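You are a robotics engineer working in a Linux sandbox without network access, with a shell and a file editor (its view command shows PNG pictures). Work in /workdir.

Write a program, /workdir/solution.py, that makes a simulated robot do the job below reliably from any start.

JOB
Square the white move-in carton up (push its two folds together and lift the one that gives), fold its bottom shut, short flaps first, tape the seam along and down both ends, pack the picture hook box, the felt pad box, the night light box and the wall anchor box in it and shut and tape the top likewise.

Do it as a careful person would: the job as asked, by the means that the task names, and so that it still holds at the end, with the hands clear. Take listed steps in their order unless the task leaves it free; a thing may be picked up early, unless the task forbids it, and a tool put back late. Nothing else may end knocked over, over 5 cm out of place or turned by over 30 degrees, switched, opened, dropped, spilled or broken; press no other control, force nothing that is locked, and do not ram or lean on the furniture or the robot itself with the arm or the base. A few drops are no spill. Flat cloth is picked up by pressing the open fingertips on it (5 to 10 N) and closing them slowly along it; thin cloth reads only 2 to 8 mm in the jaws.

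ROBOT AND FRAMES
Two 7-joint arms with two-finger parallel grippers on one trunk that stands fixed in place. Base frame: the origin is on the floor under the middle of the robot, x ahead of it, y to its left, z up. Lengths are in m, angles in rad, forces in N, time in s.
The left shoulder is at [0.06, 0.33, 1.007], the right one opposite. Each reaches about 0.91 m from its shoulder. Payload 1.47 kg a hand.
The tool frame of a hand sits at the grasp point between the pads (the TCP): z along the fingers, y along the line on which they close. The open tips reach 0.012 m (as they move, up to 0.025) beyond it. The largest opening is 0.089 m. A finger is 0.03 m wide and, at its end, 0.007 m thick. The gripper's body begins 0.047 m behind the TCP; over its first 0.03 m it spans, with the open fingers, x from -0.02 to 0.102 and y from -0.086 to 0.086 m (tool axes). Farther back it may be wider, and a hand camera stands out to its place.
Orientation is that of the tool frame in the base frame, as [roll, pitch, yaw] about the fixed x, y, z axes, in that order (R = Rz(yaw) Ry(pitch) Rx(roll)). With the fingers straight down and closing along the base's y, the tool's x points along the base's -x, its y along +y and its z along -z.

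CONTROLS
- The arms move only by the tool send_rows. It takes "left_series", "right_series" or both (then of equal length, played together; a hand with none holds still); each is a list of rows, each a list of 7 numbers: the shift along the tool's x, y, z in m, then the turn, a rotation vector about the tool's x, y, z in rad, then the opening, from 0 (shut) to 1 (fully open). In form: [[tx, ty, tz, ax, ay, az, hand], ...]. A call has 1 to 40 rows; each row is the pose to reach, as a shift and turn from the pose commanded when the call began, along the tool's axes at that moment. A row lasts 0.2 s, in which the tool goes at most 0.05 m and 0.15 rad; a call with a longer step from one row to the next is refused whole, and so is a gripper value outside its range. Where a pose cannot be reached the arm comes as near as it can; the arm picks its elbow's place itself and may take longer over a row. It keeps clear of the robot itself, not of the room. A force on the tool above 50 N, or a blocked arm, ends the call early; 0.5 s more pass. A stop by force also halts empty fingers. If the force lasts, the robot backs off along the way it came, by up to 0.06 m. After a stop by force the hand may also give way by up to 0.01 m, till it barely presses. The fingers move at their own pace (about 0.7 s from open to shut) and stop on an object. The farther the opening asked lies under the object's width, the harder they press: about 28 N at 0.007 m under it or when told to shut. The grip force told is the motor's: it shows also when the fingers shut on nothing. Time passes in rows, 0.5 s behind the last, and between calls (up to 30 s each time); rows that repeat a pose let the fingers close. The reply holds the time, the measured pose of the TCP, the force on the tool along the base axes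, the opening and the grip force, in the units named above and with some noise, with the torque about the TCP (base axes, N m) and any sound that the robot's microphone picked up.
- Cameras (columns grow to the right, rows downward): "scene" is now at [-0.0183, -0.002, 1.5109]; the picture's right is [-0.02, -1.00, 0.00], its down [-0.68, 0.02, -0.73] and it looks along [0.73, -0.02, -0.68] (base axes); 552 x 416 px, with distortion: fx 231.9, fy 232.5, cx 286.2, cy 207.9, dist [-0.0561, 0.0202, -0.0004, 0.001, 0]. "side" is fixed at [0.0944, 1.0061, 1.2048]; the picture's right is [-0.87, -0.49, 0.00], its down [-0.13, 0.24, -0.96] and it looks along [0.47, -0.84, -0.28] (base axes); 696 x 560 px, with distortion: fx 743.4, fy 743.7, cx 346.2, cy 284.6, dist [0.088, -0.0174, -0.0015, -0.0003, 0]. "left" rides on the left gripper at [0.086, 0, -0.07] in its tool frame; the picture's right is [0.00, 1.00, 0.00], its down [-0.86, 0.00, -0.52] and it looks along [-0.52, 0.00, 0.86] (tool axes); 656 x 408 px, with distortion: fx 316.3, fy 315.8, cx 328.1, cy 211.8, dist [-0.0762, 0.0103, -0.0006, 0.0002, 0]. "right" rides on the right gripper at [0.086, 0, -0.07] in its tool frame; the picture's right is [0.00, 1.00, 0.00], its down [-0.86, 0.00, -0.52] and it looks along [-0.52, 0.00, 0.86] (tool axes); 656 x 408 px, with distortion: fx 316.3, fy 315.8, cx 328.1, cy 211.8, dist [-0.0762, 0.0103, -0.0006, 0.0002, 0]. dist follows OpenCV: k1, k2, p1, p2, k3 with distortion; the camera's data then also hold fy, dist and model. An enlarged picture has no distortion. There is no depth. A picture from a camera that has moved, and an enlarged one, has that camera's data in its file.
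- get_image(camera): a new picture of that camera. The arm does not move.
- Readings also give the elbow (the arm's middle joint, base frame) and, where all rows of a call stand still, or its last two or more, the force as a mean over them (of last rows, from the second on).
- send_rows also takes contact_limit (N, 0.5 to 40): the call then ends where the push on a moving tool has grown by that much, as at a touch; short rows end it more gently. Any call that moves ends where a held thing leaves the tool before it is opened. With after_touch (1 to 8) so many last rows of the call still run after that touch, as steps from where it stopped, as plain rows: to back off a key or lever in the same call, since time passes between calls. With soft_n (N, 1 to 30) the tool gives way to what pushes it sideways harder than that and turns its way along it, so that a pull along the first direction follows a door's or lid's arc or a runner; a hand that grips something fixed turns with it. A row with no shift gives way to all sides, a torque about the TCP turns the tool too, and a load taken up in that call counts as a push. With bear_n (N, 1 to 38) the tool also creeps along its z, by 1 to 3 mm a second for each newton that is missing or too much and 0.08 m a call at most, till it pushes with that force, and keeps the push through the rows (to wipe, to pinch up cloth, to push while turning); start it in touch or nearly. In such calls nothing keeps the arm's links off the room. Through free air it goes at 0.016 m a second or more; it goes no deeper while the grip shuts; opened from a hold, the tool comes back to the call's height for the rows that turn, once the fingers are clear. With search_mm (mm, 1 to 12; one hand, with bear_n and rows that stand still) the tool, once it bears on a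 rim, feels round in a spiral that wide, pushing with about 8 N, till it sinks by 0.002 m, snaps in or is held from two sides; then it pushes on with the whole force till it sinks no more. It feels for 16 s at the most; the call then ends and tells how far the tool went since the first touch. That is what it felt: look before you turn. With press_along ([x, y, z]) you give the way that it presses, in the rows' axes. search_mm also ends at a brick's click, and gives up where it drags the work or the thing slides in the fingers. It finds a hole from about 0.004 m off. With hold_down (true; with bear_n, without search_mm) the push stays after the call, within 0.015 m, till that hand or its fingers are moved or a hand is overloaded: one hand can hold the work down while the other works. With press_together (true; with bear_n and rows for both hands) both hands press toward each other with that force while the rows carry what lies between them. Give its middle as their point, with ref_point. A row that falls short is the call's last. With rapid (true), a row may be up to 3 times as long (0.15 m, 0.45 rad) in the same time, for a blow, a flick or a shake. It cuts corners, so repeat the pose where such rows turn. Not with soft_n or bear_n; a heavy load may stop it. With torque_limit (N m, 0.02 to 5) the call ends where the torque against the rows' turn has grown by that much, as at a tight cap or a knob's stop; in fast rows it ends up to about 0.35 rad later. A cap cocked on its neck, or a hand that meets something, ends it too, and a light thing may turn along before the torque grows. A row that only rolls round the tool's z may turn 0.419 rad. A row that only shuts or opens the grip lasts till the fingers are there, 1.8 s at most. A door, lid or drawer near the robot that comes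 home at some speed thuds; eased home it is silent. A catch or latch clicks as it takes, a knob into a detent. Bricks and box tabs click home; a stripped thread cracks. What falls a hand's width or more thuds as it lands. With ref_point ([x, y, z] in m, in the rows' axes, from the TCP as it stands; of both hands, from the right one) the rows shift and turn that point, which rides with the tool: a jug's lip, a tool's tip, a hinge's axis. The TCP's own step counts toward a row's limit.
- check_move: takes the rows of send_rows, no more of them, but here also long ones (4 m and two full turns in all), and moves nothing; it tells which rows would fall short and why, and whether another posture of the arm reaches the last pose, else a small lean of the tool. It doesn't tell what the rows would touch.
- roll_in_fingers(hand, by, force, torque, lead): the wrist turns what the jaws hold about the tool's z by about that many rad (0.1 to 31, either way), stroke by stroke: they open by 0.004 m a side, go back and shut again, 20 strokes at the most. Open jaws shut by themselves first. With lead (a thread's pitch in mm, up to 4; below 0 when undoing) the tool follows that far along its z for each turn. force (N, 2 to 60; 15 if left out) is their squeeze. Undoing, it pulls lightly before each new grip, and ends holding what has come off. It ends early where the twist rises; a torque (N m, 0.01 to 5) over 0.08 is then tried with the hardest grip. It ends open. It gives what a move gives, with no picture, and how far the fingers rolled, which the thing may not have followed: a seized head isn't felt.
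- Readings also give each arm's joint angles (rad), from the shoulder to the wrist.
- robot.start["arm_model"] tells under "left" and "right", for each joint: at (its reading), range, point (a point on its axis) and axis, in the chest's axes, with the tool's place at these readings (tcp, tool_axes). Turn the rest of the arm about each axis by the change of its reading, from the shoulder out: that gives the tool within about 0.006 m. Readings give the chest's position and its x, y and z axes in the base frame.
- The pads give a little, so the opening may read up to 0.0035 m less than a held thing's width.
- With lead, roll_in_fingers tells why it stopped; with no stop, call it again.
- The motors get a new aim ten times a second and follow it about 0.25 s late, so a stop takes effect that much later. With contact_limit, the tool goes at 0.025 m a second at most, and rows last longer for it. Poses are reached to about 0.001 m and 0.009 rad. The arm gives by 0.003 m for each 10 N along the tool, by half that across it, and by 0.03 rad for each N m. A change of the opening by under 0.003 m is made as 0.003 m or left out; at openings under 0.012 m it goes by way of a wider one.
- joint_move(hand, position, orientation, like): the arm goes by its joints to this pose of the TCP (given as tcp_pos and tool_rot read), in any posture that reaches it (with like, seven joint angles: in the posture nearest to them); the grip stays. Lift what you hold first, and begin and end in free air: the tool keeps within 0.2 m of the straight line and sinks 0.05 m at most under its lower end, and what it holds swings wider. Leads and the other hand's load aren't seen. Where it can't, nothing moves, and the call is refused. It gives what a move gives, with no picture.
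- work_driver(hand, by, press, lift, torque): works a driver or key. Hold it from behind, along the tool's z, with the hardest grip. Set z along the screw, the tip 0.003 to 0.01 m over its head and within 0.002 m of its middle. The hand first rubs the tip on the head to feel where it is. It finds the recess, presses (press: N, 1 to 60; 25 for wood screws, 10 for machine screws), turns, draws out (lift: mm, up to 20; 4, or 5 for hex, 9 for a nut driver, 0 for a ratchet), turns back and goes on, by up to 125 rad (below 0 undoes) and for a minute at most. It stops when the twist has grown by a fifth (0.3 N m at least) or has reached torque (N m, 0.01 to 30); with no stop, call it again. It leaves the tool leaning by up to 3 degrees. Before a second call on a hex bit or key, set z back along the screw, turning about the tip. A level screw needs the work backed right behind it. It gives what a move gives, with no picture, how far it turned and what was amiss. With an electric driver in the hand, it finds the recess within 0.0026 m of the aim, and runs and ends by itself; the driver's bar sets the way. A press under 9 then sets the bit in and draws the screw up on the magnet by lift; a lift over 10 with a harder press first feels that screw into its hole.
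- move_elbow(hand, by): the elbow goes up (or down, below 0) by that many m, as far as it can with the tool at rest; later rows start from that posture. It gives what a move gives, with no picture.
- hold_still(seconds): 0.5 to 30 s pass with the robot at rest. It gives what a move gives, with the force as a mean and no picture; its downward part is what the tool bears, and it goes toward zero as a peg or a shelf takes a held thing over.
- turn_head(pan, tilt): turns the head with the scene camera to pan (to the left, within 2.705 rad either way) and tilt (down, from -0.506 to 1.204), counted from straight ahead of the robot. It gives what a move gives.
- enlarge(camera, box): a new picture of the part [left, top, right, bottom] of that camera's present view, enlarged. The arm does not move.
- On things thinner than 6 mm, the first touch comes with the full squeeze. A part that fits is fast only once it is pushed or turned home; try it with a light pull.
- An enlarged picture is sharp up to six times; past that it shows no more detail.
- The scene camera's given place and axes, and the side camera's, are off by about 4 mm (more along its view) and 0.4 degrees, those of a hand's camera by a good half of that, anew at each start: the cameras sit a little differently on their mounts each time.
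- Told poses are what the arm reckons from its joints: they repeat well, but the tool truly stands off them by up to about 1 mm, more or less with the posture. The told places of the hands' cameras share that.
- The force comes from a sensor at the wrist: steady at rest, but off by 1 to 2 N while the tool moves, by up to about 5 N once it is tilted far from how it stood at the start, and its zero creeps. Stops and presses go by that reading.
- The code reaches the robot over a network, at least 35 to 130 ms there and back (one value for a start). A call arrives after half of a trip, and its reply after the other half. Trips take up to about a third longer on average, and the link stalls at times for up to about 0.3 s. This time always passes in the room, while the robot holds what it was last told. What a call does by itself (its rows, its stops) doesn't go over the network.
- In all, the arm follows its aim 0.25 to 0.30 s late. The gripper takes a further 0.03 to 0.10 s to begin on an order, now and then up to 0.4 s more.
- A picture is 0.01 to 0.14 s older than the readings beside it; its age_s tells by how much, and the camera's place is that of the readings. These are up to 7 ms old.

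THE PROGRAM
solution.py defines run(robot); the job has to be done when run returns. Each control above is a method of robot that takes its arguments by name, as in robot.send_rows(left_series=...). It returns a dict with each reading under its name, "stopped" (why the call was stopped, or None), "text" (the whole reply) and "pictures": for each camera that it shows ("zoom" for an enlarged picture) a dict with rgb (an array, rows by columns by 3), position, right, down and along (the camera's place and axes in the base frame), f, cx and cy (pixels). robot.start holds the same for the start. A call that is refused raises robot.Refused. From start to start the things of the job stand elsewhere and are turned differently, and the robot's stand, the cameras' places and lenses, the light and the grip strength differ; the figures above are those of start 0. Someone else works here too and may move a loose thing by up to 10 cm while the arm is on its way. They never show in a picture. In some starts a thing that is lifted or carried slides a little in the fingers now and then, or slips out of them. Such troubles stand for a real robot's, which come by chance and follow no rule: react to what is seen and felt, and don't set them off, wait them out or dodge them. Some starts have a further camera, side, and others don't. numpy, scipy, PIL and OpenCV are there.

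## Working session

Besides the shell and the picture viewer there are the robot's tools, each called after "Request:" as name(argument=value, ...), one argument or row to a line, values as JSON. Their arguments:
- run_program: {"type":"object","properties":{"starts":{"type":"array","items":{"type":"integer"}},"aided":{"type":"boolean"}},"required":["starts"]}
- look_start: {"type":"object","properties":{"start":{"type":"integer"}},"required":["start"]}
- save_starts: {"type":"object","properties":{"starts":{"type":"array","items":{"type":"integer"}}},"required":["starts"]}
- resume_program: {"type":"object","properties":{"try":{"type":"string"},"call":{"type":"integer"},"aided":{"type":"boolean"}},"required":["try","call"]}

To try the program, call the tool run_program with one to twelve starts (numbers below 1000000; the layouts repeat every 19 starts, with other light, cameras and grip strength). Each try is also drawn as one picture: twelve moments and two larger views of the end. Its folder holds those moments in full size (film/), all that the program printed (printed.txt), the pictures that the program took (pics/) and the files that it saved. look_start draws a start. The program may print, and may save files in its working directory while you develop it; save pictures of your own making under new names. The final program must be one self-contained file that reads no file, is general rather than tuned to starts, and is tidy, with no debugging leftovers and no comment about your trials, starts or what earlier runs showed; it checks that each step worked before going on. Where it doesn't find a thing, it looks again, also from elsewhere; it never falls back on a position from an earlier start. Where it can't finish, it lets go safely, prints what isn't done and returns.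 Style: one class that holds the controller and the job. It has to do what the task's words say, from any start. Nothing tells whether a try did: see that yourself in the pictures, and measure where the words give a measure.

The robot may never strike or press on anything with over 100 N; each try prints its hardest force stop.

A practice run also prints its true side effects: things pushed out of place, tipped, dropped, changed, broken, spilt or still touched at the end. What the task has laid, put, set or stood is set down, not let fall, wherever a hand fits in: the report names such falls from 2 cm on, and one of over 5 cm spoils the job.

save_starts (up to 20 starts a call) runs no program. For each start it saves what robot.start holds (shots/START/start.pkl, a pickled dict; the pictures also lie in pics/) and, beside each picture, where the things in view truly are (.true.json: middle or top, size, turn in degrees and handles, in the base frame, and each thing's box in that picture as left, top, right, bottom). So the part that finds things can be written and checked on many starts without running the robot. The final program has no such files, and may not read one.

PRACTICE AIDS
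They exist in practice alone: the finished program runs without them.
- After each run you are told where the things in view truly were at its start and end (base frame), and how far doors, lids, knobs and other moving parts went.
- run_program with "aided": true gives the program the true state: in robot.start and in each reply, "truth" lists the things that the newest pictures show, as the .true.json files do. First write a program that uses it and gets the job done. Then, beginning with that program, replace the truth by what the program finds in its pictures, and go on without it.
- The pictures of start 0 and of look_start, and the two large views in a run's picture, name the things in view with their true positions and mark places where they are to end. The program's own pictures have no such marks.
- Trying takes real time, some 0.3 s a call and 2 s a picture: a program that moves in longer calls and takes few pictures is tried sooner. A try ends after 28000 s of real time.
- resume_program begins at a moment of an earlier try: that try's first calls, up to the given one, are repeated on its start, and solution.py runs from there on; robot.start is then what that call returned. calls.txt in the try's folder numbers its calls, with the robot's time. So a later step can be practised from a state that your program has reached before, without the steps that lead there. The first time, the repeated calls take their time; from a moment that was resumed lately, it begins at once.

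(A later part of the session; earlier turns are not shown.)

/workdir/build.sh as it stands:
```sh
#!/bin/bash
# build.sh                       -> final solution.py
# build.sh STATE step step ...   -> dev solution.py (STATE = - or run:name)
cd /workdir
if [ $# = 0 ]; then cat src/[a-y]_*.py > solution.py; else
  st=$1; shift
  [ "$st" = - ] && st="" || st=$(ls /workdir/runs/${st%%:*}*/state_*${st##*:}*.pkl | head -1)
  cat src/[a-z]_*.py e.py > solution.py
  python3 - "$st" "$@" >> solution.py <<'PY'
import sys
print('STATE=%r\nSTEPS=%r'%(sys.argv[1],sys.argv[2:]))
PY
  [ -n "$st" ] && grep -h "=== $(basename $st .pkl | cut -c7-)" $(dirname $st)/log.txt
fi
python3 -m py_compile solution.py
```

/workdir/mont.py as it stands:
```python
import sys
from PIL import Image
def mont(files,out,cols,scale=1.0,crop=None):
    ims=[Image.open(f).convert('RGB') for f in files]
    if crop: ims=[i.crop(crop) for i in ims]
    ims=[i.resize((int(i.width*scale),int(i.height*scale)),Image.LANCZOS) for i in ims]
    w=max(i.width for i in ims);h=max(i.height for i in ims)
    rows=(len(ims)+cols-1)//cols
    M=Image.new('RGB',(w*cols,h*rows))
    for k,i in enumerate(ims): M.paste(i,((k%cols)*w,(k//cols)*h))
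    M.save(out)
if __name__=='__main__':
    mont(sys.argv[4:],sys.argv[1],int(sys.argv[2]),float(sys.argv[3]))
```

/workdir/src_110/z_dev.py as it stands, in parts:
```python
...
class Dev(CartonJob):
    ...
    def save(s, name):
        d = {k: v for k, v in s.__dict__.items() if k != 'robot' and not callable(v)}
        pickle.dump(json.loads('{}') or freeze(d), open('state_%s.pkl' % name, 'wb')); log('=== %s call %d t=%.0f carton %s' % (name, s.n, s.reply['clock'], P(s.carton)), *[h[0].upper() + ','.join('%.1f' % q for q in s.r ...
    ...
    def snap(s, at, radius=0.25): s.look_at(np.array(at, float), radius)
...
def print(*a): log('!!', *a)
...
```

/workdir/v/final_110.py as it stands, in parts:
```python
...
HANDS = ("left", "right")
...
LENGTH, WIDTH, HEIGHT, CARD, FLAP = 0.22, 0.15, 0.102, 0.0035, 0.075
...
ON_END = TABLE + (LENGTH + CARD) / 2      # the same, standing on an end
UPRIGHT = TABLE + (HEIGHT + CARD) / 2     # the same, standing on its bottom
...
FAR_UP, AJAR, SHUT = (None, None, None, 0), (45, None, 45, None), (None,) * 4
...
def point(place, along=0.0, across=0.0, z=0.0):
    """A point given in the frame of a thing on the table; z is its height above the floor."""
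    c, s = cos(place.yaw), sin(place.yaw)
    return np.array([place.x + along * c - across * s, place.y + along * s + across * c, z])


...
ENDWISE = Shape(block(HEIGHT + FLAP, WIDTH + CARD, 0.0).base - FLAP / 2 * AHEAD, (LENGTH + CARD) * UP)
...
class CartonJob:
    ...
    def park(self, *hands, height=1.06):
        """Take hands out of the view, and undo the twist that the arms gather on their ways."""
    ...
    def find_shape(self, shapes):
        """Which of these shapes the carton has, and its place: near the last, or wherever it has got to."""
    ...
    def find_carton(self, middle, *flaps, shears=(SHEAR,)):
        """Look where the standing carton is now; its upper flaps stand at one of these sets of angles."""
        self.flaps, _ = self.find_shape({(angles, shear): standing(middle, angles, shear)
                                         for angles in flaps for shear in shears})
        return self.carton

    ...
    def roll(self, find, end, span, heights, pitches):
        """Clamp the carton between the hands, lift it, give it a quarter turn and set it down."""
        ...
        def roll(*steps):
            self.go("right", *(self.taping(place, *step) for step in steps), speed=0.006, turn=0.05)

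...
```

Request:
run_program(
  starts=[195,196,197,198,199,200,201,202,203,204,205,206],
)

```text
start 195: the program ran to its end; ended at 1006 s after 496 calls; force stops 0; side effects: none; picture: runs/112_start195/film.png
truly, at the start (base frame, m): white move-in carton middle [0.635, -0.15, 0.742], turned -87.0 degrees; picture hook box middle [0.794, 0.209, 0.766], turned -127.0 degrees; white move-in carton inside top [0.591, -0.152, 0.818], turned -87.0 degrees; felt pad box middle [0.724, 0.117, 0.763], turned -127.0 degrees; night light box middle [0.874, 0.149, 0.768], turned -127.0 degrees; wall anchor box middle [0.804, 0.057, 0.765], turned -127.0 degrees; white move-in carton back bottom flap middle [0.554, -0.304, 0.751], turned to 0.0 degrees (shut 90.0, open 0.0); white move-in carton right bottom flap middle [0.56, -0.339, 0.744], turned to -0.0 degrees (shut 90.0, open 0.0); white move-in carton back wall middle [0.643, -0.299, 0.751], turned to 178.0 degrees (shut 90.0, open 0.0); white move-in carton back top flap middle [0.731, -0.295, 0.751], turned to 0.0 degrees (shut 90.0, open 0.0); white move-in carton front bottom flap middle [0.547, -0.154, 0.742], turned to 0.0 degrees (shut 90.0, open 0.0); white move-in carton left bottom flap middle [0.549, -0.119, 0.748], turned to 0.0 degrees (shut 90.0, open 0.0); white move-in carton left wall middle [0.634, -0.115, 0.748], turned to 2.0 degrees (shut 90.0, open 0.0); white move-in carton front top flap middle [0.724, -0.145, 0.742], turned to 0.0 degrees (shut 90.0, open 0.0); white move-in carton left top flap middle [0.718, -0.11, 0.748], turned to 0.0 degrees (shut 90.0, open 0.0); red tape gun middle [0.72, -0.625, 0.769], turned 0.0 degrees
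truly, at the end (base frame, m): white move-in carton middle [0.617, -0.23, 0.792], turned 163.0 degrees; picture hook box middle [0.681, -0.187, 0.764], turned 73.0 degrees; white move-in carton inside top [0.639, -0.157, 0.748], turned 163.0 degrees; felt pad box middle [0.614, -0.167, 0.76], turned 73.0 degrees; night light box middle [0.685, -0.191, 0.8], turned 74.0 degrees; wall anchor box middle [0.617, -0.168, 0.79], turned 73.0 degrees
truly, parts that move: white move-in carton back bottom flap turns from 90 (shut) to 0 (open) degrees: 0 at the start, -1.5 to 90.4 on the way, 90 at the end; white move-in carton right bottom flap turns from 90 (shut) to 0 (open) degrees: -0 at the start, -0 to 149.6 on the way, 89.7 at the end; white move-in carton back wall turns from 90 (shut) to 0 (open) degrees: 178 at the start, 45 to 178 on the way, 91.5 at the end; white move-in carton back top flap turns from 90 (shut) to 0 (open) degrees: 0 at the start, -59.2 to 91.1 on the way, 90.3 at the end; white move-in carton front bottom flap turns from 90 (shut) to 0 (open) degrees: 0 at the start, 0 to 90.4 on the way, 90 at the end; white move-in carton left bottom flap turns from 90 (shut) to 0 (open) degrees: 0 at the start, 0 to 158.8 on the way, 89.7 at the end; white move-in carton left wall turns from 90 (shut) to 0 (open) degrees: 2 at the start, 2 to 135 on the way, 88.5 at the end; white move-in carton front top flap turns from 90 (shut) to 0 (open) degrees: 0 at the start, -108.6 to 90.3 on the way, 90.2 at the end
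The carton is packed and taped.

start 196: the program ran to its end; ended at 1095 s after 544 calls; force stops 0; side effects: none; picture: runs/112_start196/film.png
truly, at the start (base frame, m): white move-in carton middle [0.666, -0.107, 0.742], turned -107.0 degrees; picture hook box middle [0.506, 0.244, 0.766], turned -17.0 degrees; white move-in carton inside top [0.624, -0.094, 0.818], turned -107.0 degrees; felt pad box middle [0.617, 0.21, 0.763], turned -17.0 degrees; night light box middle [0.536, 0.34, 0.768], turned -17.0 degrees; wall anchor box middle [0.647, 0.305, 0.765], turned -17.0 degrees; white move-in carton back bottom flap middle [0.537, -0.224, 0.751], turned to 0.0 degrees (shut 90.0, open 0.0); white move-in carton right bottom flap middle [0.531, -0.259, 0.744], turned to -0.0 degrees (shut 90.0, open 0.0); white move-in carton front bottom flap middle [0.581, -0.081, 0.742], turned to 0.0 degrees (shut 90.0, open 0.0); white move-in carton left bottom flap middle [0.595, -0.048, 0.748], turned to 0.0 degrees (shut 90.0, open 0.0); white move-in carton back wall middle [0.622, -0.25, 0.751], turned to 178.0 degrees (shut 90.0, open 0.0); white move-in carton left wall middle [0.677, -0.073, 0.748], turned to 2.0 degrees (shut 90.0, open 0.0); spares board middle [0.577, 0.275, 0.744], turned -17.0 degrees; white move-in carton back top flap middle [0.707, -0.276, 0.751], turned to 0.0 degrees (shut 90.0, open 0.0); white move-in carton front top flap middle [0.751, -0.133, 0.742], turned to 0.0 degrees (shut 90.0, open 0.0); white move-in carton left top flap middle [0.758, -0.098, 0.748], turned to 0.0 degrees (shut 90.0, open 0.0)
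truly, at the end (base frame, m): white move-in carton middle [0.615, -0.231, 0.792], turned 163.0 degrees; picture hook box middle [0.675, -0.189, 0.764], turned -107.0 degrees; white move-in carton inside top [0.637, -0.158, 0.748], turned 163.0 degrees; felt pad box middle [0.611, -0.168, 0.76], turned -106.0 degrees; night light box middle [0.681, -0.189, 0.8], turned -107.0 degrees; wall anchor box middle [0.614, -0.17, 0.79], turned -106.0 degrees; red tape gun middle [0.65, -0.519, 0.769], turned 20.0 degrees
truly, parts that move: white move-in carton back bottom flap turns from 90 (shut) to 0 (open) degrees: 0 at the start, -1.5 to 90.4 on the way, 90 at the end; white move-in carton right bottom flap turns from 90 (shut) to 0 (open) degrees: -0 at the start, -0 to 151.3 on the way, 89.7 at the end; white move-in carton front bottom flap turns from 90 (shut) to 0 (open) degrees: 0 at the start, 0 to 90.5 on the way, 90 at the end; white move-in carton left bottom flap turns from 90 (shut) to 0 (open) degrees: 0 at the start, 0 to 158.9 on the way, 89.7 at the end; white move-in carton back wall turns from 90 (shut) to 0 (open) degrees: 178 at the start, 45 to 178 on the way, 91.9 at the end; white move-in carton left wall turns from 90 (shut) to 0 (open) degrees: 2 at the start, 2 to 135 on the way, 88.1 at the end; white move-in carton back top flap turns from 90 (shut) to 0 (open) degrees: 0 at the start, -58.9 to 91 on the way, 90.3 at the end; white move-in carton front top flap turns from 90 (shut) to 0 (open) degrees: 0 at the start, -108.8 to 90.3 on the way, 90.2 at the end
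Trouble: no tape has come off on the far wall
The carton is packed and taped.

start 197: the program ran to its end; ended at 896 s after 463 calls; force stops 0; side effects: none; picture: runs/112_start197/film.png
truly, at the start (base frame, m): white move-in carton middle [0.632, -0.18, 0.742], turned -96.0 degrees; picture hook box middle [0.693, 0.198, 0.766], turned 173.0 degrees; white move-in carton inside top [0.588, -0.175, 0.818], turned -96.0 degrees; felt pad box middle [0.577, 0.211, 0.763], turned 173.0 degrees; night light box middle [0.681, 0.099, 0.768], turned 173.0 degrees; wall anchor box middle [0.566, 0.112, 0.765], turned 173.0 degrees; spares board middle [0.629, 0.155, 0.744], turned 173.0 degrees; white move-in carton left bottom flap middle [0.551, -0.136, 0.748], turned to 0.0 degrees (shut 90.0, open 0.0); white move-in carton front bottom flap middle [0.544, -0.171, 0.742], turned to 0.0 degrees (shut 90.0, open 0.0); white move-in carton back bottom flap middle [0.529, -0.32, 0.751], turned to 0.0 degrees (shut 90.0, open 0.0); white move-in carton right bottom flap middle [0.53, -0.355, 0.744], turned to -0.0 degrees (shut 90.0, open 0.0); white move-in carton left wall middle [0.636, -0.145, 0.748], turned to 2.0 degrees (shut 90.0, open 0.0); white move-in carton back wall middle [0.618, -0.329, 0.751], turned to 178.0 degrees (shut 90.0, open 0.0); white move-in carton left top flap middle [0.72, -0.153, 0.748], turned to 0.0 degrees (shut 90.0, open 0.0); white move-in carton front top flap middle [0.721, -0.188, 0.742], turned to 0.0 degrees (shut 90.0, open 0.0)
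truly, at the end (base frame, m): white move-in carton middle [0.59, -0.216, 0.792], turned 161.0 degrees; picture hook box middle [0.654, -0.174, 0.764], turned 71.0 degrees; white move-in carton inside top [0.614, -0.143, 0.748], turned 161.0 degrees; felt pad box middle [0.587, -0.154, 0.76], turned 72.0 degrees; night light box middle [0.659, -0.177, 0.8], turned 72.0 degrees; wall anchor box middle [0.595, -0.155, 0.79], turned -107.0 degrees; red tape gun middle [0.578, -0.526, 0.769], turned 0.0 degrees
truly, parts that move: white move-in carton left bottom flap turns from 90 (shut) to 0 (open) degrees: 0 at the start, 0 to 154.5 on the way, 89.7 at the end; white move-in carton front bottom flap turns from 90 (shut) to 0 (open) degrees: 0 at the start, -0.1 to 90.5 on the way, 90 at the end; white move-in carton back bottom flap turns from 90 (shut) to 0 (open) degrees: 0 at the start, -1.5 to 90.4 on the way, 90 at the end; white move-in carton right bottom flap turns from 90 (shut) to 0 (open) degrees: -0 at the start, -0 to 154.3 on the way, 89.7 at the end; white move-in carton left wall turns from 90 (shut) to 0 (open) degrees: 2 at the start, 2 to 135 on the way, 88.4 at the end; white move-in carton back wall turns from 90 (shut) to 0 (open) degrees: 178 at the start, 45 to 178 on the way, 91.6 at the end; white move-in carton left top flap turns from 90 (shut) to 0 (open) degrees: 0 at the start, 0 to 104.4 on the way, 90 at the end; white move-in carton front top flap turns from 90 (shut) to 0 (open) degrees: 0 at the start, -108.6 to 90.3 on the way, 90.2 at the end
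The carton is packed and taped.

start 198: the program ran to its end; ended at 933 s after 473 calls; force stops 0; side effects: none; picture: runs/112_start198/film.png
truly, at the start (base frame, m): white move-in carton middle [0.69, -0.18, 0.742], turned -90.0 degrees; picture hook box middle [0.639, 0.158, 0.766], turned 39.0 degrees; white move-in carton inside top [0.645, -0.18, 0.818], turned -90.0 degrees; felt pad box middle [0.73, 0.23, 0.763], turned 39.0 degrees; night light box middle [0.577, 0.235, 0.768], turned 39.0 degrees; wall anchor box middle [0.667, 0.308, 0.765], turned 39.0 degrees; white move-in carton front bottom flap middle [0.601, -0.18, 0.742], turned to 0.0 degrees (shut 90.0, open 0.0); white move-in carton left bottom flap middle [0.605, -0.145, 0.748], turned to 0.0 degrees (shut 90.0, open 0.0); white move-in carton back bottom flap middle [0.601, -0.33, 0.751], turned to 0.0 degrees (shut 90.0, open 0.0); spares board middle [0.653, 0.233, 0.744], turned 39.0 degrees; white move-in carton right bottom flap middle [0.605, -0.365, 0.744], turned to -0.0 degrees (shut 90.0, open 0.0); white move-in carton left wall middle [0.69, -0.145, 0.748], turned to 2.0 degrees (shut 90.0, open 0.0); white move-in carton back wall middle [0.69, -0.33, 0.751], turned to 178.0 degrees (shut 90.0, open 0.0)
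truly, at the end (base frame, m): white move-in carton middle [0.614, -0.234, 0.792], turned 165.0 degrees; picture hook box middle [0.675, -0.189, 0.764], turned -105.0 degrees; white move-in carton inside top [0.635, -0.16, 0.748], turned 165.0 degrees; felt pad box middle [0.609, -0.171, 0.76], turned -105.0 degrees; night light box middle [0.681, -0.187, 0.8], turned -105.0 degrees; wall anchor box middle [0.61, -0.174, 0.79], turned -105.0 degrees
truly, parts that move: white move-in carton front bottom flap turns from 90 (shut) to 0 (open) degrees: 0 at the start, 0 to 90.5 on the way, 90 at the end; white move-in carton left bottom flap turns from 90 (shut) to 0 (open) degrees: 0 at the start, 0 to 153.8 on the way, 89.7 at the end; white move-in carton back bottom flap turns from 90 (shut) to 0 (open) degrees: 0 at the start, -1.5 to 90.5 on the way, 90 at the end; white move-in carton right bottom flap turns from 90 (shut) to 0 (open) degrees: -0 at the start, -0 to 154.6 on the way, 89.7 at the end; white move-in carton left wall turns from 90 (shut) to 0 (open) degrees: 2 at the start, 2 to 135 on the way, 88.7 at the end; white move-in carton back wall turns from 90 (shut) to 0 (open) degrees: 178 at the start, 45 to 178 on the way, 91.3 at the end; white move-in carton back top flap turns from 90 (shut) to 0 (open) degrees: 0 at the start, -58.9 to 91.1 on the way, 90.3 at the end; white move-in carton front top flap turns from 90 (shut) to 0 (open) degrees: 0 at the start, -108.5 to 90.3 on the way, 90.2 at the end
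The carton is packed and taped.

start 199: the program ran to its end; ended at 956 s after 472 calls; force stops 0; side effects: none; picture: runs/112_start199/film.png
truly, at the start (base frame, m): white move-in carton middle [0.645, -0.234, 0.742], turned -100.0 degrees; picture hook box middle [0.69, 0.113, 0.766], turned -175.0 degrees; white move-in carton inside top [0.601, -0.226, 0.818], turned -100.0 degrees; felt pad box middle [0.575, 0.103, 0.763], turned -175.0 degrees; night light box middle [0.699, 0.013, 0.768], turned -175.0 degrees; wall anchor box middle [0.583, 0.003, 0.765], turned -175.0 degrees; white move-in carton back bottom flap middle [0.532, -0.366, 0.751], turned to 0.0 degrees (shut 90.0, open 0.0); white move-in carton front bottom flap middle [0.557, -0.219, 0.742], turned to 0.0 degrees (shut 90.0, open 0.0); white move-in carton left bottom flap middle [0.567, -0.185, 0.748], turned to 0.0 degrees (shut 90.0, open 0.0); white move-in carton back wall middle [0.62, -0.381, 0.751], turned to 178.0 degrees (shut 90.0, open 0.0); white move-in carton left wall middle [0.651, -0.199, 0.748], turned to 2.0 degrees (shut 90.0, open 0.0); spares board middle [0.637, 0.058, 0.744], turned -175.0 degrees; white move-in carton back top flap middle [0.707, -0.396, 0.751], turned to 0.0 degrees (shut 90.0, open 0.0); white move-in carton front top flap middle [0.733, -0.248, 0.742], turned to 0.0 degrees (shut 90.0, open 0.0); white move-in carton left top flap middle [0.735, -0.213, 0.748], turned to 0.0 degrees (shut 90.0, open 0.0); red tape gun middle [0.586, -0.562, 0.769], turned 7.0 degrees
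truly, at the end (base frame, m): white move-in carton middle [0.557, -0.288, 0.792], turned 171.0 degrees; picture hook box middle [0.616, -0.236, 0.764], turned 82.0 degrees; white move-in carton inside top [0.569, -0.212, 0.748], turned 171.0 degrees; felt pad box middle [0.546, -0.227, 0.76], turned 82.0 degrees; night light box middle [0.617, -0.239, 0.8], turned 82.0 degrees; wall anchor box middle [0.55, -0.229, 0.79], turned 82.0 degrees; red tape gun middle [0.585, -0.563, 0.769], turned 8.0 degrees
truly, parts that move: white move-in carton back bottom flap turns from 90 (shut) to 0 (open) degrees: 0 at the start, -1.5 to 90.4 on the way, 90 at the end; white move-in carton front bottom flap turns from 90 (shut) to 0 (open) degrees: 0 at the start, -0.9 to 90.5 on the way, 90 at the end; white move-in carton left bottom flap turns from 90 (shut) to 0 (open) degrees: 0 at the start, 0 to 157.8 on the way, 89.7 at the end; white move-in carton back wall turns from 90 (shut) to 0 (open) degrees: 178 at the start, 45 to 178 on the way, 91.6 at the end; white move-in carton left wall turns from 90 (shut) to 0 (open) degrees: 2 at the start, 2 to 135 on the way, 88.4 at the end; white move-in carton back top flap turns from 90 (shut) to 0 (open) degrees: 0 at the start, -58.8 to 90.7 on the way, 90.3 at the end; white move-in carton front top flap turns from 90 (shut) to 0 (open) degrees: 0 at the start, -108.6 to 90.3 on the way, 90.2 at the end; white move-in carton left top flap turns from 90 (shut) to 0 (open) degrees: 0 at the start, 0 to 104.6 on the way, 90 at the end
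The carton is packed and taped.

start 200: the program ran to its end; ended at 929 s after 480 calls; force stops 0; side effects: none; picture: runs/112_start200/film.png
truly, at the start (base frame, m): white move-in carton middle [0.655, -0.277, 0.742], turned -106.0 degrees; picture hook box middle [0.63, 0.131, 0.766], turned 78.0 degrees; white move-in carton inside top [0.612, -0.265, 0.818], turned -106.0 degrees; felt pad box middle [0.655, 0.245, 0.763], turned 78.0 degrees; night light box middle [0.533, 0.152, 0.768], turned 78.0 degrees; wall anchor box middle [0.557, 0.266, 0.765], turned 78.0 degrees; white move-in carton left bottom flap middle [0.583, -0.22, 0.748], turned to 0.0 degrees (shut 90.0, open 0.0); white move-in carton front bottom flap middle [0.569, -0.252, 0.742], turned to 0.0 degrees (shut 90.0, open 0.0); white move-in carton back bottom flap middle [0.528, -0.396, 0.751], turned to 0.0 degrees (shut 90.0, open 0.0); white move-in carton left wall middle [0.664, -0.243, 0.748], turned to 2.0 degrees (shut 90.0, open 0.0); white move-in carton right bottom flap middle [0.522, -0.431, 0.744], turned to -0.0 degrees (shut 90.0, open 0.0); white move-in carton back wall middle [0.613, -0.421, 0.751], turned to 178.0 degrees (shut 90.0, open 0.0); spares board middle [0.594, 0.198, 0.744], turned 78.0 degrees; white move-in carton left top flap middle [0.746, -0.267, 0.748], turned to 0.0 degrees (shut 90.0, open 0.0); white move-in carton front top flap middle [0.74, -0.302, 0.742], turned to 0.0 degrees (shut 90.0, open 0.0); white move-in carton back top flap middle [0.698, -0.446, 0.751], turned to 0.0 degrees (shut 90.0, open 0.0)
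truly, at the end (base frame, m): white move-in carton middle [0.614, -0.226, 0.792], turned 163.0 degrees; picture hook box middle [0.676, -0.185, 0.764], turned 73.0 degrees; white move-in carton inside top [0.637, -0.152, 0.748], turned 163.0 degrees; felt pad box middle [0.611, -0.162, 0.76], turned -107.0 degrees; night light box middle [0.679, -0.186, 0.8], turned 75.0 degrees; wall anchor box middle [0.611, -0.165, 0.79], turned 73.0 degrees; red tape gun middle [0.674, -0.624, 0.769], turned 7.0 degrees
truly, parts that move: white move-in carton left bottom flap turns from 90 (shut) to 0 (open) degrees: 0 at the start, 0 to 152.1 on the way, 89.7 at the end; white move-in carton front bottom flap turns from 90 (shut) to 0 (open) degrees: 0 at the start, 0 to 90.4 on the way, 90 at the end; white move-in carton back bottom flap turns from 90 (shut) to 0 (open) degrees: 0 at the start, -1.5 to 90.4 on the way, 90 at the end; white move-in carton left wall turns from 90 (shut) to 0 (open) degrees: 2 at the start, 2 to 135 on the way, 88.2 at the end; white move-in carton right bottom flap turns from 90 (shut) to 0 (open) degrees: -0 at the start, -0 to 153.7 on the way, 89.7 at the end; white move-in carton back wall turns from 90 (shut) to 0 (open) degrees: 178 at the start, 45 to 178 on the way, 91.8 at the end; white move-in carton left top flap turns from 90 (shut) to 0 (open) degrees: 0 at the start, 0 to 104.8 on the way, 90 at the end; white move-in carton front top flap turns from 90 (shut) to 0 (open) degrees: 0 at the start, -109 to 90.3 on the way, 90.2 at the end
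The carton is packed and taped.

start 201: the program ran to its end; ended at 961 s after 483 calls; force stops 0; side effects: none; picture: runs/112_start201/film.png
truly, at the start (base frame, m): white move-in carton middle [0.59, -0.28, 0.742], turned -90.0 degrees; picture hook box middle [0.538, 0.032, 0.766], turned -79.0 degrees; white move-in carton inside top [0.545, -0.28, 0.818], turned -90.0 degrees; felt pad box middle [0.559, -0.082, 0.763], turned -79.0 degrees; night light box middle [0.636, 0.05, 0.768], turned -79.0 degrees; wall anchor box middle [0.657, -0.064, 0.765], turned -79.0 degrees; spares board middle [0.598, -0.016, 0.744], turned -79.0 degrees; white move-in carton front bottom flap middle [0.501, -0.28, 0.742], turned to 0.0 degrees (shut 90.0, open 0.0); white move-in carton left bottom flap middle [0.505, -0.245, 0.748], turned to 0.0 degrees (shut 90.0, open 0.0); white move-in carton back bottom flap middle [0.501, -0.43, 0.751], turned to 0.0 degrees (shut 90.0, open 0.0); white move-in carton right bottom flap middle [0.505, -0.465, 0.744], turned to -0.0 degrees (shut 90.0, open 0.0); white move-in carton left wall middle [0.59, -0.245, 0.748], turned to 2.0 degrees (shut 90.0, open 0.0); white move-in carton back wall middle [0.59, -0.43, 0.751], turned to 178.0 degrees (shut 90.0, open 0.0); white move-in carton right wall middle [0.59, -0.465, 0.744], turned to 2.0 degrees (shut 90.0, open 0.0); white move-in carton left top flap middle [0.675, -0.245, 0.748], turned to 0.0 degrees (shut 90.0, open 0.0); white move-in carton front top flap middle [0.679, -0.28, 0.742], turned to 0.0 degrees (shut 90.0, open 0.0)
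truly, at the end (base frame, m): white move-in carton middle [0.547, -0.368, 0.792], turned 165.0 degrees; picture hook box middle [0.609, -0.326, 0.764], turned -105.0 degrees; white move-in carton inside top [0.567, -0.293, 0.748], turned 165.0 degrees; felt pad box middle [0.542, -0.305, 0.76], turned -104.0 degrees; night light box middle [0.611, -0.327, 0.8], turned -105.0 degrees; wall anchor box middle [0.541, -0.304, 0.79], turned -104.0 degrees; red tape gun middle [0.6, -0.618, 0.769], turned 15.0 degrees; white move-in carton front top flap middle [0.557, -0.331, 0.843], turned to 90.2 degrees (shut 90.0, open 0.0)
truly, parts that move: white move-in carton front bottom flap turns from 90 (shut) to 0 (open) degrees: 0 at the start, 0 to 90.4 on the way, 90 at the end; white move-in carton left bottom flap turns from 90 (shut) to 0 (open) degrees: 0 at the start, 0 to 154.6 on the way, 89.7 at the end; white move-in carton back bottom flap turns from 90 (shut) to 0 (open) degrees: 0 at the start, -1.5 to 90.4 on the way, 90 at the end; white move-in carton right bottom flap turns from 90 (shut) to 0 (open) degrees: -0 at the start, -0 to 149.9 on the way, 89.7 at the end; white move-in carton left wall turns from 90 (shut) to 0 (open) degrees: 2 at the start, 2 to 135 on the way, 88.2 at the end; white move-in carton back wall turns from 90 (shut) to 0 (open) degrees: 178 at the start, 45 to 178 on the way, 91.8 at the end; white move-in carton right wall turns from 90 (shut) to 0 (open) degrees: 2 at the start, 2 to 135 on the way, 88.2 at the end; white move-in carton left top flap turns from 90 (shut) to 0 (open) degrees: 0 at the start, 0 to 104.7 on the way, 90 at the end
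The carton is packed and taped.

start 202: the program ran to its end; ended at 906 s after 457 calls; force stops 0; side effects: none; picture: runs/112_start202/film.png
truly, at the start (base frame, m): white move-in carton middle [0.59, -0.28, 0.742], turned -90.0 degrees; picture hook box middle [0.62, 0.228, 0.766], turned -90.0 degrees; white move-in carton inside top [0.545, -0.28, 0.818], turned -90.0 degrees; felt pad box middle [0.62, 0.112, 0.763], turned -90.0 degrees; night light box middle [0.72, 0.228, 0.768], turned -90.0 degrees; wall anchor box middle [0.72, 0.112, 0.765], turned -90.0 degrees; white move-in carton left bottom flap middle [0.505, -0.245, 0.748], turned to 0.0 degrees (shut 90.0, open 0.0); white move-in carton front bottom flap middle [0.501, -0.28, 0.742], turned to 0.0 degrees (shut 90.0, open 0.0); white move-in carton left wall middle [0.59, -0.245, 0.748], turned to 2.0 degrees (shut 90.0, open 0.0); white move-in carton back bottom flap middle [0.501, -0.43, 0.751], turned to 0.0 degrees (shut 90.0, open 0.0); white move-in carton left top flap middle [0.675, -0.245, 0.748], turned to 0.0 degrees (shut 90.0, open 0.0); white move-in carton right bottom flap middle [0.505, -0.465, 0.744], turned to -0.0 degrees (shut 90.0, open 0.0); white move-in carton back wall middle [0.59, -0.43, 0.751], turned to 178.0 degrees (shut 90.0, open 0.0); white move-in carton front top flap middle [0.679, -0.28, 0.742], turned to 0.0 degrees (shut 90.0, open 0.0); white move-in carton back top flap middle [0.679, -0.43, 0.751], turned to 0.0 degrees (shut 90.0, open 0.0)
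truly, at the end (base frame, m): white move-in carton middle [0.577, -0.203, 0.792], turned 155.0 degrees; picture hook box middle [0.643, -0.17, 0.764], turned -115.0 degrees; white move-in carton inside top [0.61, -0.133, 0.748], turned 155.0 degrees; felt pad box middle [0.582, -0.141, 0.76], turned -115.0 degrees; night light box middle [0.652, -0.173, 0.8], turned -116.0 degrees; wall anchor box middle [0.586, -0.141, 0.79], turned -116.0 degrees; red tape gun middle [0.619, -0.622, 0.769], turned 0.0 degrees
truly, parts that move: white move-in carton left bottom flap turns from 90 (shut) to 0 (open) degrees: 0 at the start, 0 to 152.3 on the way, 89.7 at the end; white move-in carton front bottom flap turns from 90 (shut) to 0 (open) degrees: 0 at the start, -0.4 to 90.4 on the way, 90 at the end; white move-in carton left wall turns from 90 (shut) to 0 (open) degrees: 2 at the start, 2 to 135 on the way, 87.5 at the end; white move-in carton back bottom flap turns from 90 (shut) to 0 (open) degrees: 0 at the start, -1.5 to 90.4 on the way, 90 at the end; white move-in carton left top flap turns from 90 (shut) to 0 (open) degrees: 0 at the start, 0 to 104.8 on the way, 89.9 at the end; white move-in carton right bottom flap turns from 90 (shut) to 0 (open) degrees: -0 at the start, -0 to 152.1 on the way, 89.7 at the end; white move-in carton back wall turns from 90 (shut) to 0 (open) degrees: 178 at the start, 45 to 178 on the way, 92.5 at the end; white move-in carton front top flap turns from 90 (shut) to 0 (open) degrees: 0 at the start, -108.9 to 90.3 on the way, 90.2 at the end
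The carton is packed and taped.

start 203: the program ran to its end; ended at 961 s after 491 calls; force stops 0; side effects: none; picture: runs/112_start203/film.png
truly, at the start (base frame, m): white move-in carton middle [0.6, -0.183, 0.742], turned -91.0 degrees; picture hook box middle [0.696, 0.106, 0.766], turned 179.0 degrees; white move-in carton inside top [0.556, -0.183, 0.818], turned -91.0 degrees; felt pad box middle [0.58, 0.109, 0.763], turned 179.0 degrees; night light box middle [0.694, 0.006, 0.768], turned 179.0 degrees; wall anchor box middle [0.578, 0.009, 0.765], turned 179.0 degrees; white move-in carton front bottom flap middle [0.512, -0.182, 0.742], turned to 0.0 degrees (shut 90.0, open 0.0); white move-in carton left bottom flap middle [0.516, -0.147, 0.748], turned to 0.0 degrees (shut 90.0, open 0.0); white move-in carton back bottom flap middle [0.51, -0.332, 0.751], turned to 0.0 degrees (shut 90.0, open 0.0); white move-in carton right bottom flap middle [0.513, -0.367, 0.744], turned to -0.0 degrees (shut 90.0, open 0.0); white move-in carton left wall middle [0.601, -0.148, 0.748], turned to 2.0 degrees (shut 90.0, open 0.0); white move-in carton back wall middle [0.598, -0.333, 0.751], turned to 178.0 degrees (shut 90.0, open 0.0); spares board middle [0.637, 0.058, 0.744], turned 179.0 degrees; white move-in carton right wall middle [0.598, -0.368, 0.744], turned to 2.0 degrees (shut 90.0, open 0.0); white move-in carton left top flap middle [0.686, -0.149, 0.748], turned to 0.0 degrees (shut 90.0, open 0.0); white move-in carton front top flap middle [0.689, -0.184, 0.742], turned to 0.0 degrees (shut 90.0, open 0.0)
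truly, at the end (base frame, m): white move-in carton middle [0.587, -0.268, 0.792], turned 168.0 degrees; picture hook box middle [0.646, -0.221, 0.764], turned 79.0 degrees; white move-in carton inside top [0.603, -0.193, 0.748], turned 168.0 degrees; felt pad box middle [0.579, -0.205, 0.76], turned 78.0 degrees; night light box middle [0.65, -0.221, 0.8], turned 79.0 degrees; wall anchor box middle [0.58, -0.208, 0.79], turned -102.0 degrees
truly, parts that move: white move-in carton front bottom flap turns from 90 (shut) to 0 (open) degrees: 0 at the start, -0.2 to 90.5 on the way, 90 at the end; white move-in carton left bottom flap turns from 90 (shut) to 0 (open) degrees: 0 at the start, 0 to 156.1 on the way, 89.7 at the end; white move-in carton back bottom flap turns from 90 (shut) to 0 (open) degrees: 0 at the start, -1.5 to 90.4 on the way, 90 at the end; white move-in carton right bottom flap turns from 90 (shut) to 0 (open) degrees: -0 at the start, -0 to 152.5 on the way, 89.7 at the end; white move-in carton left wall turns from 90 (shut) to 0 (open) degrees: 2 at the start, 2 to 135 on the way, 88.3 at the end; white move-in carton back wall turns from 90 (shut) to 0 (open) degrees: 178 at the start, 45 to 178 on the way, 91.7 at the end; white move-in carton right wall turns from 90 (shut) to 0 (open) degrees: 2 at the start, 2 to 135 on the way, 88.3 at the end; white move-in carton left top flap turns from 90 (shut) to 0 (open) degrees: 0 at the start, 0 to 104.7 on the way, 89.9 at the end
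The carton is packed and taped.

start 204: the program ran to its end; ended at 955 s after 487 calls; force stops 0; side effects: none; picture: runs/112_start204/film.png
truly, at the start (base frame, m): white move-in carton middle [0.596, -0.222, 0.742], turned -68.0 degrees; picture hook box middle [0.61, 0.174, 0.766], turned -134.0 degrees; white move-in carton inside top [0.555, -0.238, 0.818], turned -68.0 degrees; felt pad box middle [0.53, 0.09, 0.763], turned -134.0 degrees; night light box middle [0.682, 0.105, 0.768], turned -134.0 degrees; wall anchor box middle [0.602, 0.021, 0.765], turned -134.0 degrees; white move-in carton front bottom flap middle [0.514, -0.255, 0.742], turned to 0.0 degrees (shut 90.0, open 0.0); white move-in carton left bottom flap middle [0.504, -0.221, 0.748], turned to 0.0 degrees (shut 90.0, open 0.0); white move-in carton back bottom flap middle [0.569, -0.394, 0.751], turned to 0.0 degrees (shut 90.0, open 0.0); white move-in carton left wall middle [0.583, -0.189, 0.748], turned to 2.0 degrees (shut 90.0, open 0.0); white move-in carton back wall middle [0.652, -0.361, 0.751], turned to 178.0 degrees (shut 90.0, open 0.0); white move-in carton right bottom flap middle [0.586, -0.425, 0.744], turned to -0.0 degrees (shut 90.0, open 0.0); white move-in carton front top flap middle [0.679, -0.189, 0.742], turned to 0.0 degrees (shut 90.0, open 0.0); white move-in carton left top flap middle [0.662, -0.158, 0.748], turned to 0.0 degrees (shut 90.0, open 0.0); white move-in carton back top flap middle [0.734, -0.328, 0.751], turned to 0.0 degrees (shut 90.0, open 0.0); spares board middle [0.606, 0.098, 0.744], turned -134.0 degrees
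truly, at the end (base frame, m): white move-in carton middle [0.574, -0.276, 0.792], turned 169.0 degrees; picture hook box middle [0.637, -0.223, 0.764], turned 79.0 degrees; white move-in carton inside top [0.588, -0.201, 0.748], turned 169.0 degrees; felt pad box middle [0.567, -0.215, 0.759], turned -100.0 degrees; night light box middle [0.636, -0.227, 0.8], turned 80.0 degrees; wall anchor box middle [0.569, -0.217, 0.79], turned -100.0 degrees; red tape gun middle [0.608, -0.556, 0.769], turned -2.0 degrees
truly, parts that move: white move-in carton front bottom flap turns from 90 (shut) to 0 (open) degrees: 0 at the start, -0.1 to 90.5 on the way, 90 at the end; white move-in carton left bottom flap turns from 90 (shut) to 0 (open) degrees: 0 at the start, 0 to 153.1 on the way, 89.7 at the end; white move-in carton back bottom flap turns from 90 (shut) to 0 (open) degrees: 0 at the start, -1.5 to 90.6 on the way, 90 at the end; white move-in carton left wall turns from 90 (shut) to 0 (open) degrees: 2 at the start, 2 to 135 on the way, 89.5 at the end; white move-in carton back wall turns from 90 (shut) to 0 (open) degrees: 178 at the start, 45 to 178 on the way, 90.5 at the end; white move-in carton right bottom flap turns from 90 (shut) to 0 (open) degrees: -0 at the start, -0 to 157.4 on the way, 89.7 at the end; white move-in carton front top flap turns from 90 (shut) to 0 (open) degrees: 0 at the start, -108.7 to 90.3 on the way, 90.2 at the end; white move-in carton left top flap turns from 90 (shut) to 0 (open) degrees: 0 at the start, 0 to 104.5 on the way, 90 at the end
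The carton is packed and taped.

start 205: the program ran to its end; ended at 940 s after 481 calls; force stops 0; side effects: none; picture: runs/112_start205/film.png
truly, at the start (base frame, m): white move-in carton middle [0.709, -0.347, 0.742], turned 90.0 degrees; picture hook box middle [0.682, 0.032, 0.766], turned 79.0 degrees; white move-in carton inside top [0.754, -0.347, 0.818], turned 90.0 degrees; felt pad box middle [0.704, 0.145, 0.763], turned 79.0 degrees; night light box middle [0.584, 0.05, 0.768], turned 79.0 degrees; wall anchor box middle [0.606, 0.164, 0.765], turned 79.0 degrees; white move-in carton back top flap middle [0.62, -0.197, 0.751], turned to 0.0 degrees (shut 90.0, open 0.0); white move-in carton front top flap middle [0.62, -0.347, 0.742], turned to 0.0 degrees (shut 90.0, open 0.0); white move-in carton left top flap middle [0.624, -0.382, 0.748], turned to 0.0 degrees (shut 90.0, open 0.0); white move-in carton right top flap middle [0.624, -0.162, 0.744], turned to -0.0 degrees (shut 90.0, open 0.0); white move-in carton back wall middle [0.709, -0.197, 0.751], turned to 178.0 degrees (shut 90.0, open 0.0); white move-in carton left wall middle [0.709, -0.382, 0.748], turned to 2.0 degrees (shut 90.0, open 0.0); white move-in carton right wall middle [0.709, -0.162, 0.744], turned to 2.0 degrees (shut 90.0, open 0.0)
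truly, at the end (base frame, m): white move-in carton middle [0.644, -0.092, 0.792], turned -12.0 degrees; picture hook box middle [0.678, -0.199, 0.764], turned 79.0 degrees; white move-in carton inside top [0.628, -0.167, 0.748], turned -12.0 degrees; felt pad box middle [0.61, -0.185, 0.76], turned 79.0 degrees; night light box middle [0.681, -0.2, 0.8], turned 79.0 degrees; wall anchor box middle [0.612, -0.184, 0.79], turned 78.0 degrees
truly, parts that move: white move-in carton back top flap turns from 90 (shut) to 0 (open) degrees: 0 at the start, -108.6 to 90.3 on the way, 90.2 at the end; white move-in carton front top flap turns from 90 (shut) to 0 (open) degrees: 0 at the start, -59.7 to 90.8 on the way, 90.3 at the end; white move-in carton left top flap turns from 90 (shut) to 0 (open) degrees: 0 at the start, 0 to 112.5 on the way, 90 at the end; white move-in carton right top flap turns from 90 (shut) to 0 (open) degrees: -0 at the start, -0.1 to 104.6 on the way, 90 at the end; white move-in carton back wall turns from 90 (shut) to 0 (open) degrees: 178 at the start, 45 to 178 on the way, 92.4 at the end; white move-in carton left wall turns from 90 (shut) to 0 (open) degrees: 2 at the start, 2 to 135 on the way, 87.6 at the end; white move-in carton right wall turns from 90 (shut) to 0 (open) degrees: 2 at the start, 2 to 135 on the way, 87.6 at the end; white move-in carton back bottom flap turns from 90 (shut) to 0 (open) degrees: 0 at the start, -0.2 to 90.4 on the way, 90 at the end
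The carton is packed and taped.

start 206: the program ran to its end; ended at 947 s after 453 calls; force stops 0; side effects: none; picture: runs/112_start206/film.png
truly, at the start (base frame, m): white move-in carton middle [0.625, -0.072, 0.742], turned -79.0 degrees; picture hook box middle [0.588, 0.306, 0.766], turned -56.0 degrees; white move-in carton inside top [0.581, -0.08, 0.818], turned -79.0 degrees; felt pad box middle [0.653, 0.21, 0.763], turned -56.0 degrees; night light box middle [0.67, 0.363, 0.768], turned -56.0 degrees; wall anchor box middle [0.736, 0.267, 0.765], turned -56.0 degrees; white move-in carton left bottom flap middle [0.535, -0.053, 0.748], turned to 0.0 degrees (shut 90.0, open 0.0); white move-in carton front bottom flap middle [0.538, -0.089, 0.742], turned to 0.0 degrees (shut 90.0, open 0.0); white move-in carton back bottom flap middle [0.566, -0.236, 0.751], turned to 0.0 degrees (shut 90.0, open 0.0); white move-in carton left wall middle [0.619, -0.037, 0.748], turned to 2.0 degrees (shut 90.0, open 0.0); white move-in carton right bottom flap middle [0.577, -0.27, 0.744], turned to -0.0 degrees (shut 90.0, open 0.0); spares board middle [0.662, 0.286, 0.744], turned -56.0 degrees; white move-in carton back wall middle [0.654, -0.219, 0.751], turned to 178.0 degrees (shut 90.0, open 0.0)
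truly, at the end (base frame, m): white move-in carton middle [0.614, -0.23, 0.792], turned 164.0 degrees; picture hook box middle [0.679, -0.192, 0.764], turned -106.0 degrees; white move-in carton inside top [0.636, -0.156, 0.748], turned 164.0 degrees; felt pad box middle [0.61, -0.172, 0.76], turned -106.0 degrees; night light box middle [0.682, -0.194, 0.8], turned -106.0 degrees; wall anchor box middle [0.613, -0.174, 0.79], turned -106.0 degrees
truly, parts that move: white move-in carton left bottom flap turns from 90 (shut) to 0 (open) degrees: 0 at the start, 0 to 158.6 on the way, 89.7 at the end; white move-in carton front bottom flap turns from 90 (shut) to 0 (open) degrees: 0 at the start, 0 to 90.5 on the way, 90 at the end; white move-in carton back bottom flap turns from 90 (shut) to 0 (open) degrees: 0 at the start, -1.5 to 90.4 on the way, 90 at the end; white move-in carton left wall turns from 90 (shut) to 0 (open) degrees: 2 at the start, 2 to 135 on the way, 88.4 at the end; white move-in carton right bottom flap turns from 90 (shut) to 0 (open) degrees: -0 at the start, -0 to 151.5 on the way, 89.7 at the end; white move-in carton back wall turns from 90 (shut) to 0 (open) degrees: 178 at the start, 45 to 178 on the way, 91.5 at the end; white move-in carton right wall turns from 90 (shut) to 0 (open) degrees: 2 at the start, 2 to 135 on the way, 88.5 at the end; white move-in carton front top flap turns from 90 (shut) to 0 (open) degrees: 0 at the start, -108.8 to 90.3 on the way, 90.2 at the end
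The carton is packed and taped.
```

```bash
cd /workdir; cmp solution.py v/final_110.py && echo same; fs=""; for d in runs/112_start*; do fs="$fs $(ls $d/pics/*zoom.png | tail -2 | head -1)"; done; python3 mont.py v/a.png 4 0.6 $fs; ls runs/112_start196/pics | grep -E 'right.png' | tr '\n' ' '; ls runs/112_start196/film
```

```text
same
000_right.png 013_right.png 146_right.png 151_right.png 155_right.png 157_right.png 186_right.png 245_right.png 250_right.png 254_right.png 256_right.png 282_right.png 534_right.png 538_right.png 542_right.png 544_right.png 570_right.png 00_0s.png
01_25s.png
02_83s.png
03_126s.png
04_186s.png
05_299s.png
06_424s.png
07_654s.png
08_720s.png
09_816s.png
10_969s.png
11_1095s.png
```

View /workdir/v/a.png

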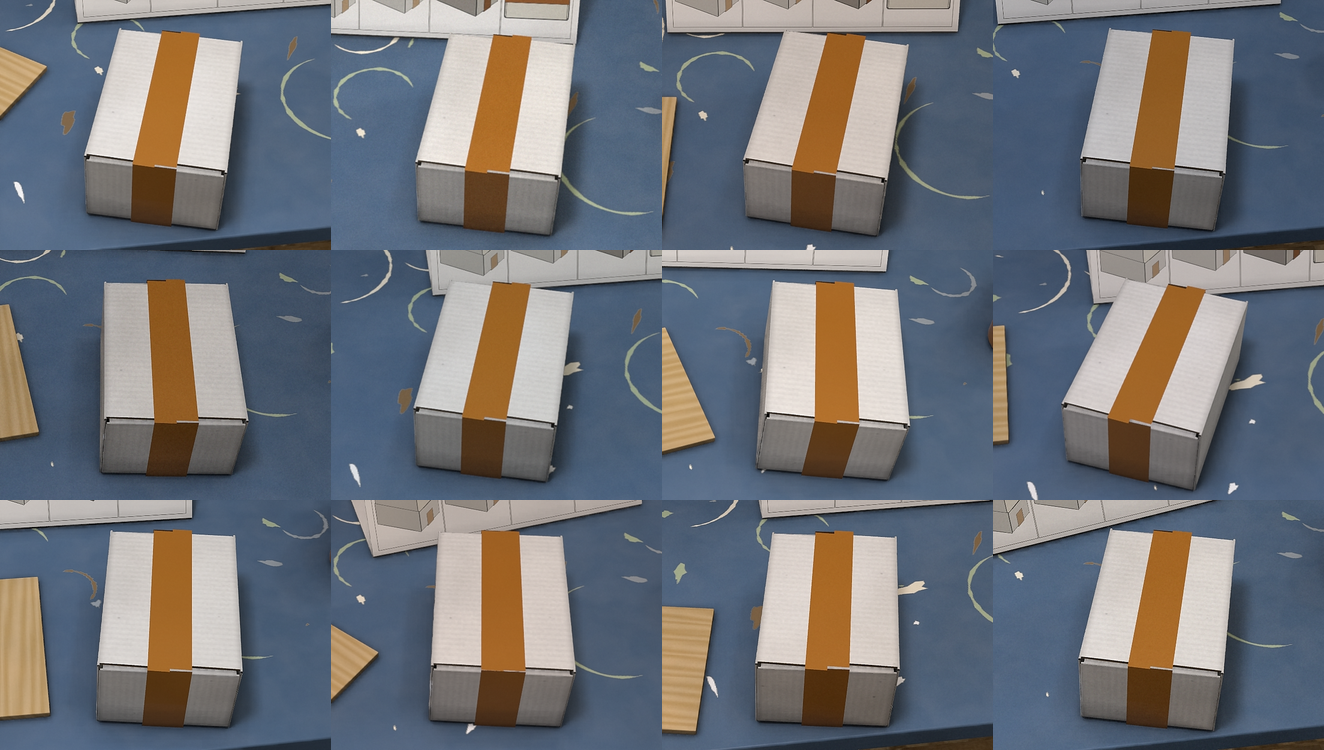

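```bash
cd /workdir; python3 - <<'E'
from PIL import Image
im=Image.open('runs/112_start196/film.png'); print(im.size)
im.thumbnail((1400,1400)); im.save('v/a.png')
E
```

```text
(1280, 1000)
```

View /workdir/v/a.png

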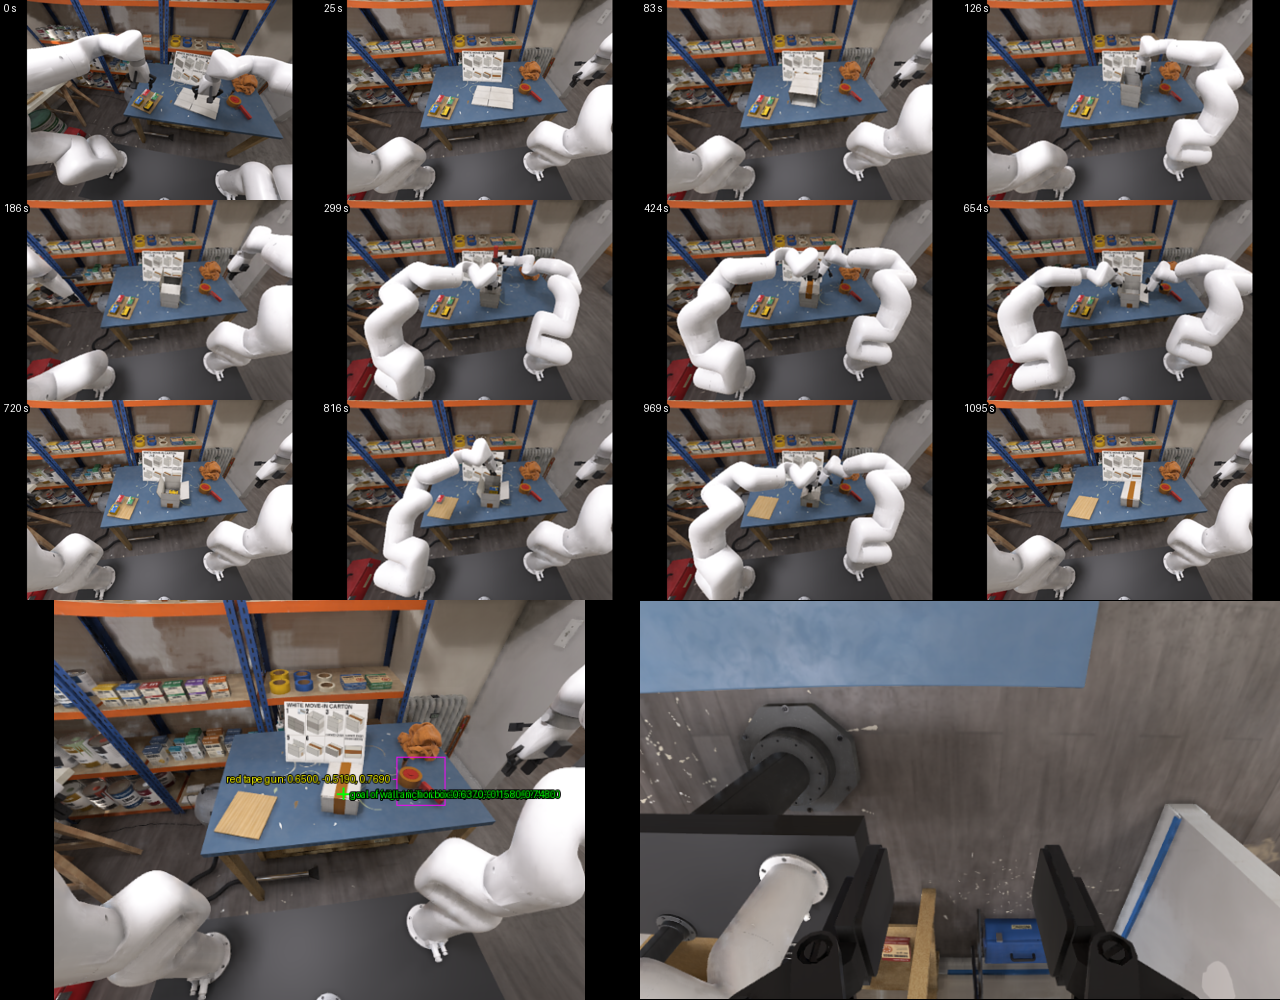

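```bash
cd /workdir; cat >> e.py <<'E'
def behind(j):
    """dev: roll the finished carton over to see its far wall"""
    spot=j.carton
    def upright(): j.find_carton(UPRIGHT,SHUT); return j.carton._replace(yaw=j.carton.yaw-90)
    def endwise(): j.find_shape({0:ENDWISE}); return j.carton._replace(yaw=j.carton.yaw-90)
    for find,heights in ((upright,(UPRIGHT,0.9,ON_END)),(endwise,(ON_END,0.878,UPRIGHT))):
        j.roll(find,spot._replace(yaw=spot.yaw-90),WIDTH,heights,(60,-30)); j.carton=spot
        j.park(*HANDS); j.snap(point(spot,z=heights[2]+0.03),0.22)
E
./build.sh - '0:' 'behind(j)'
```

```text
(no output)
```

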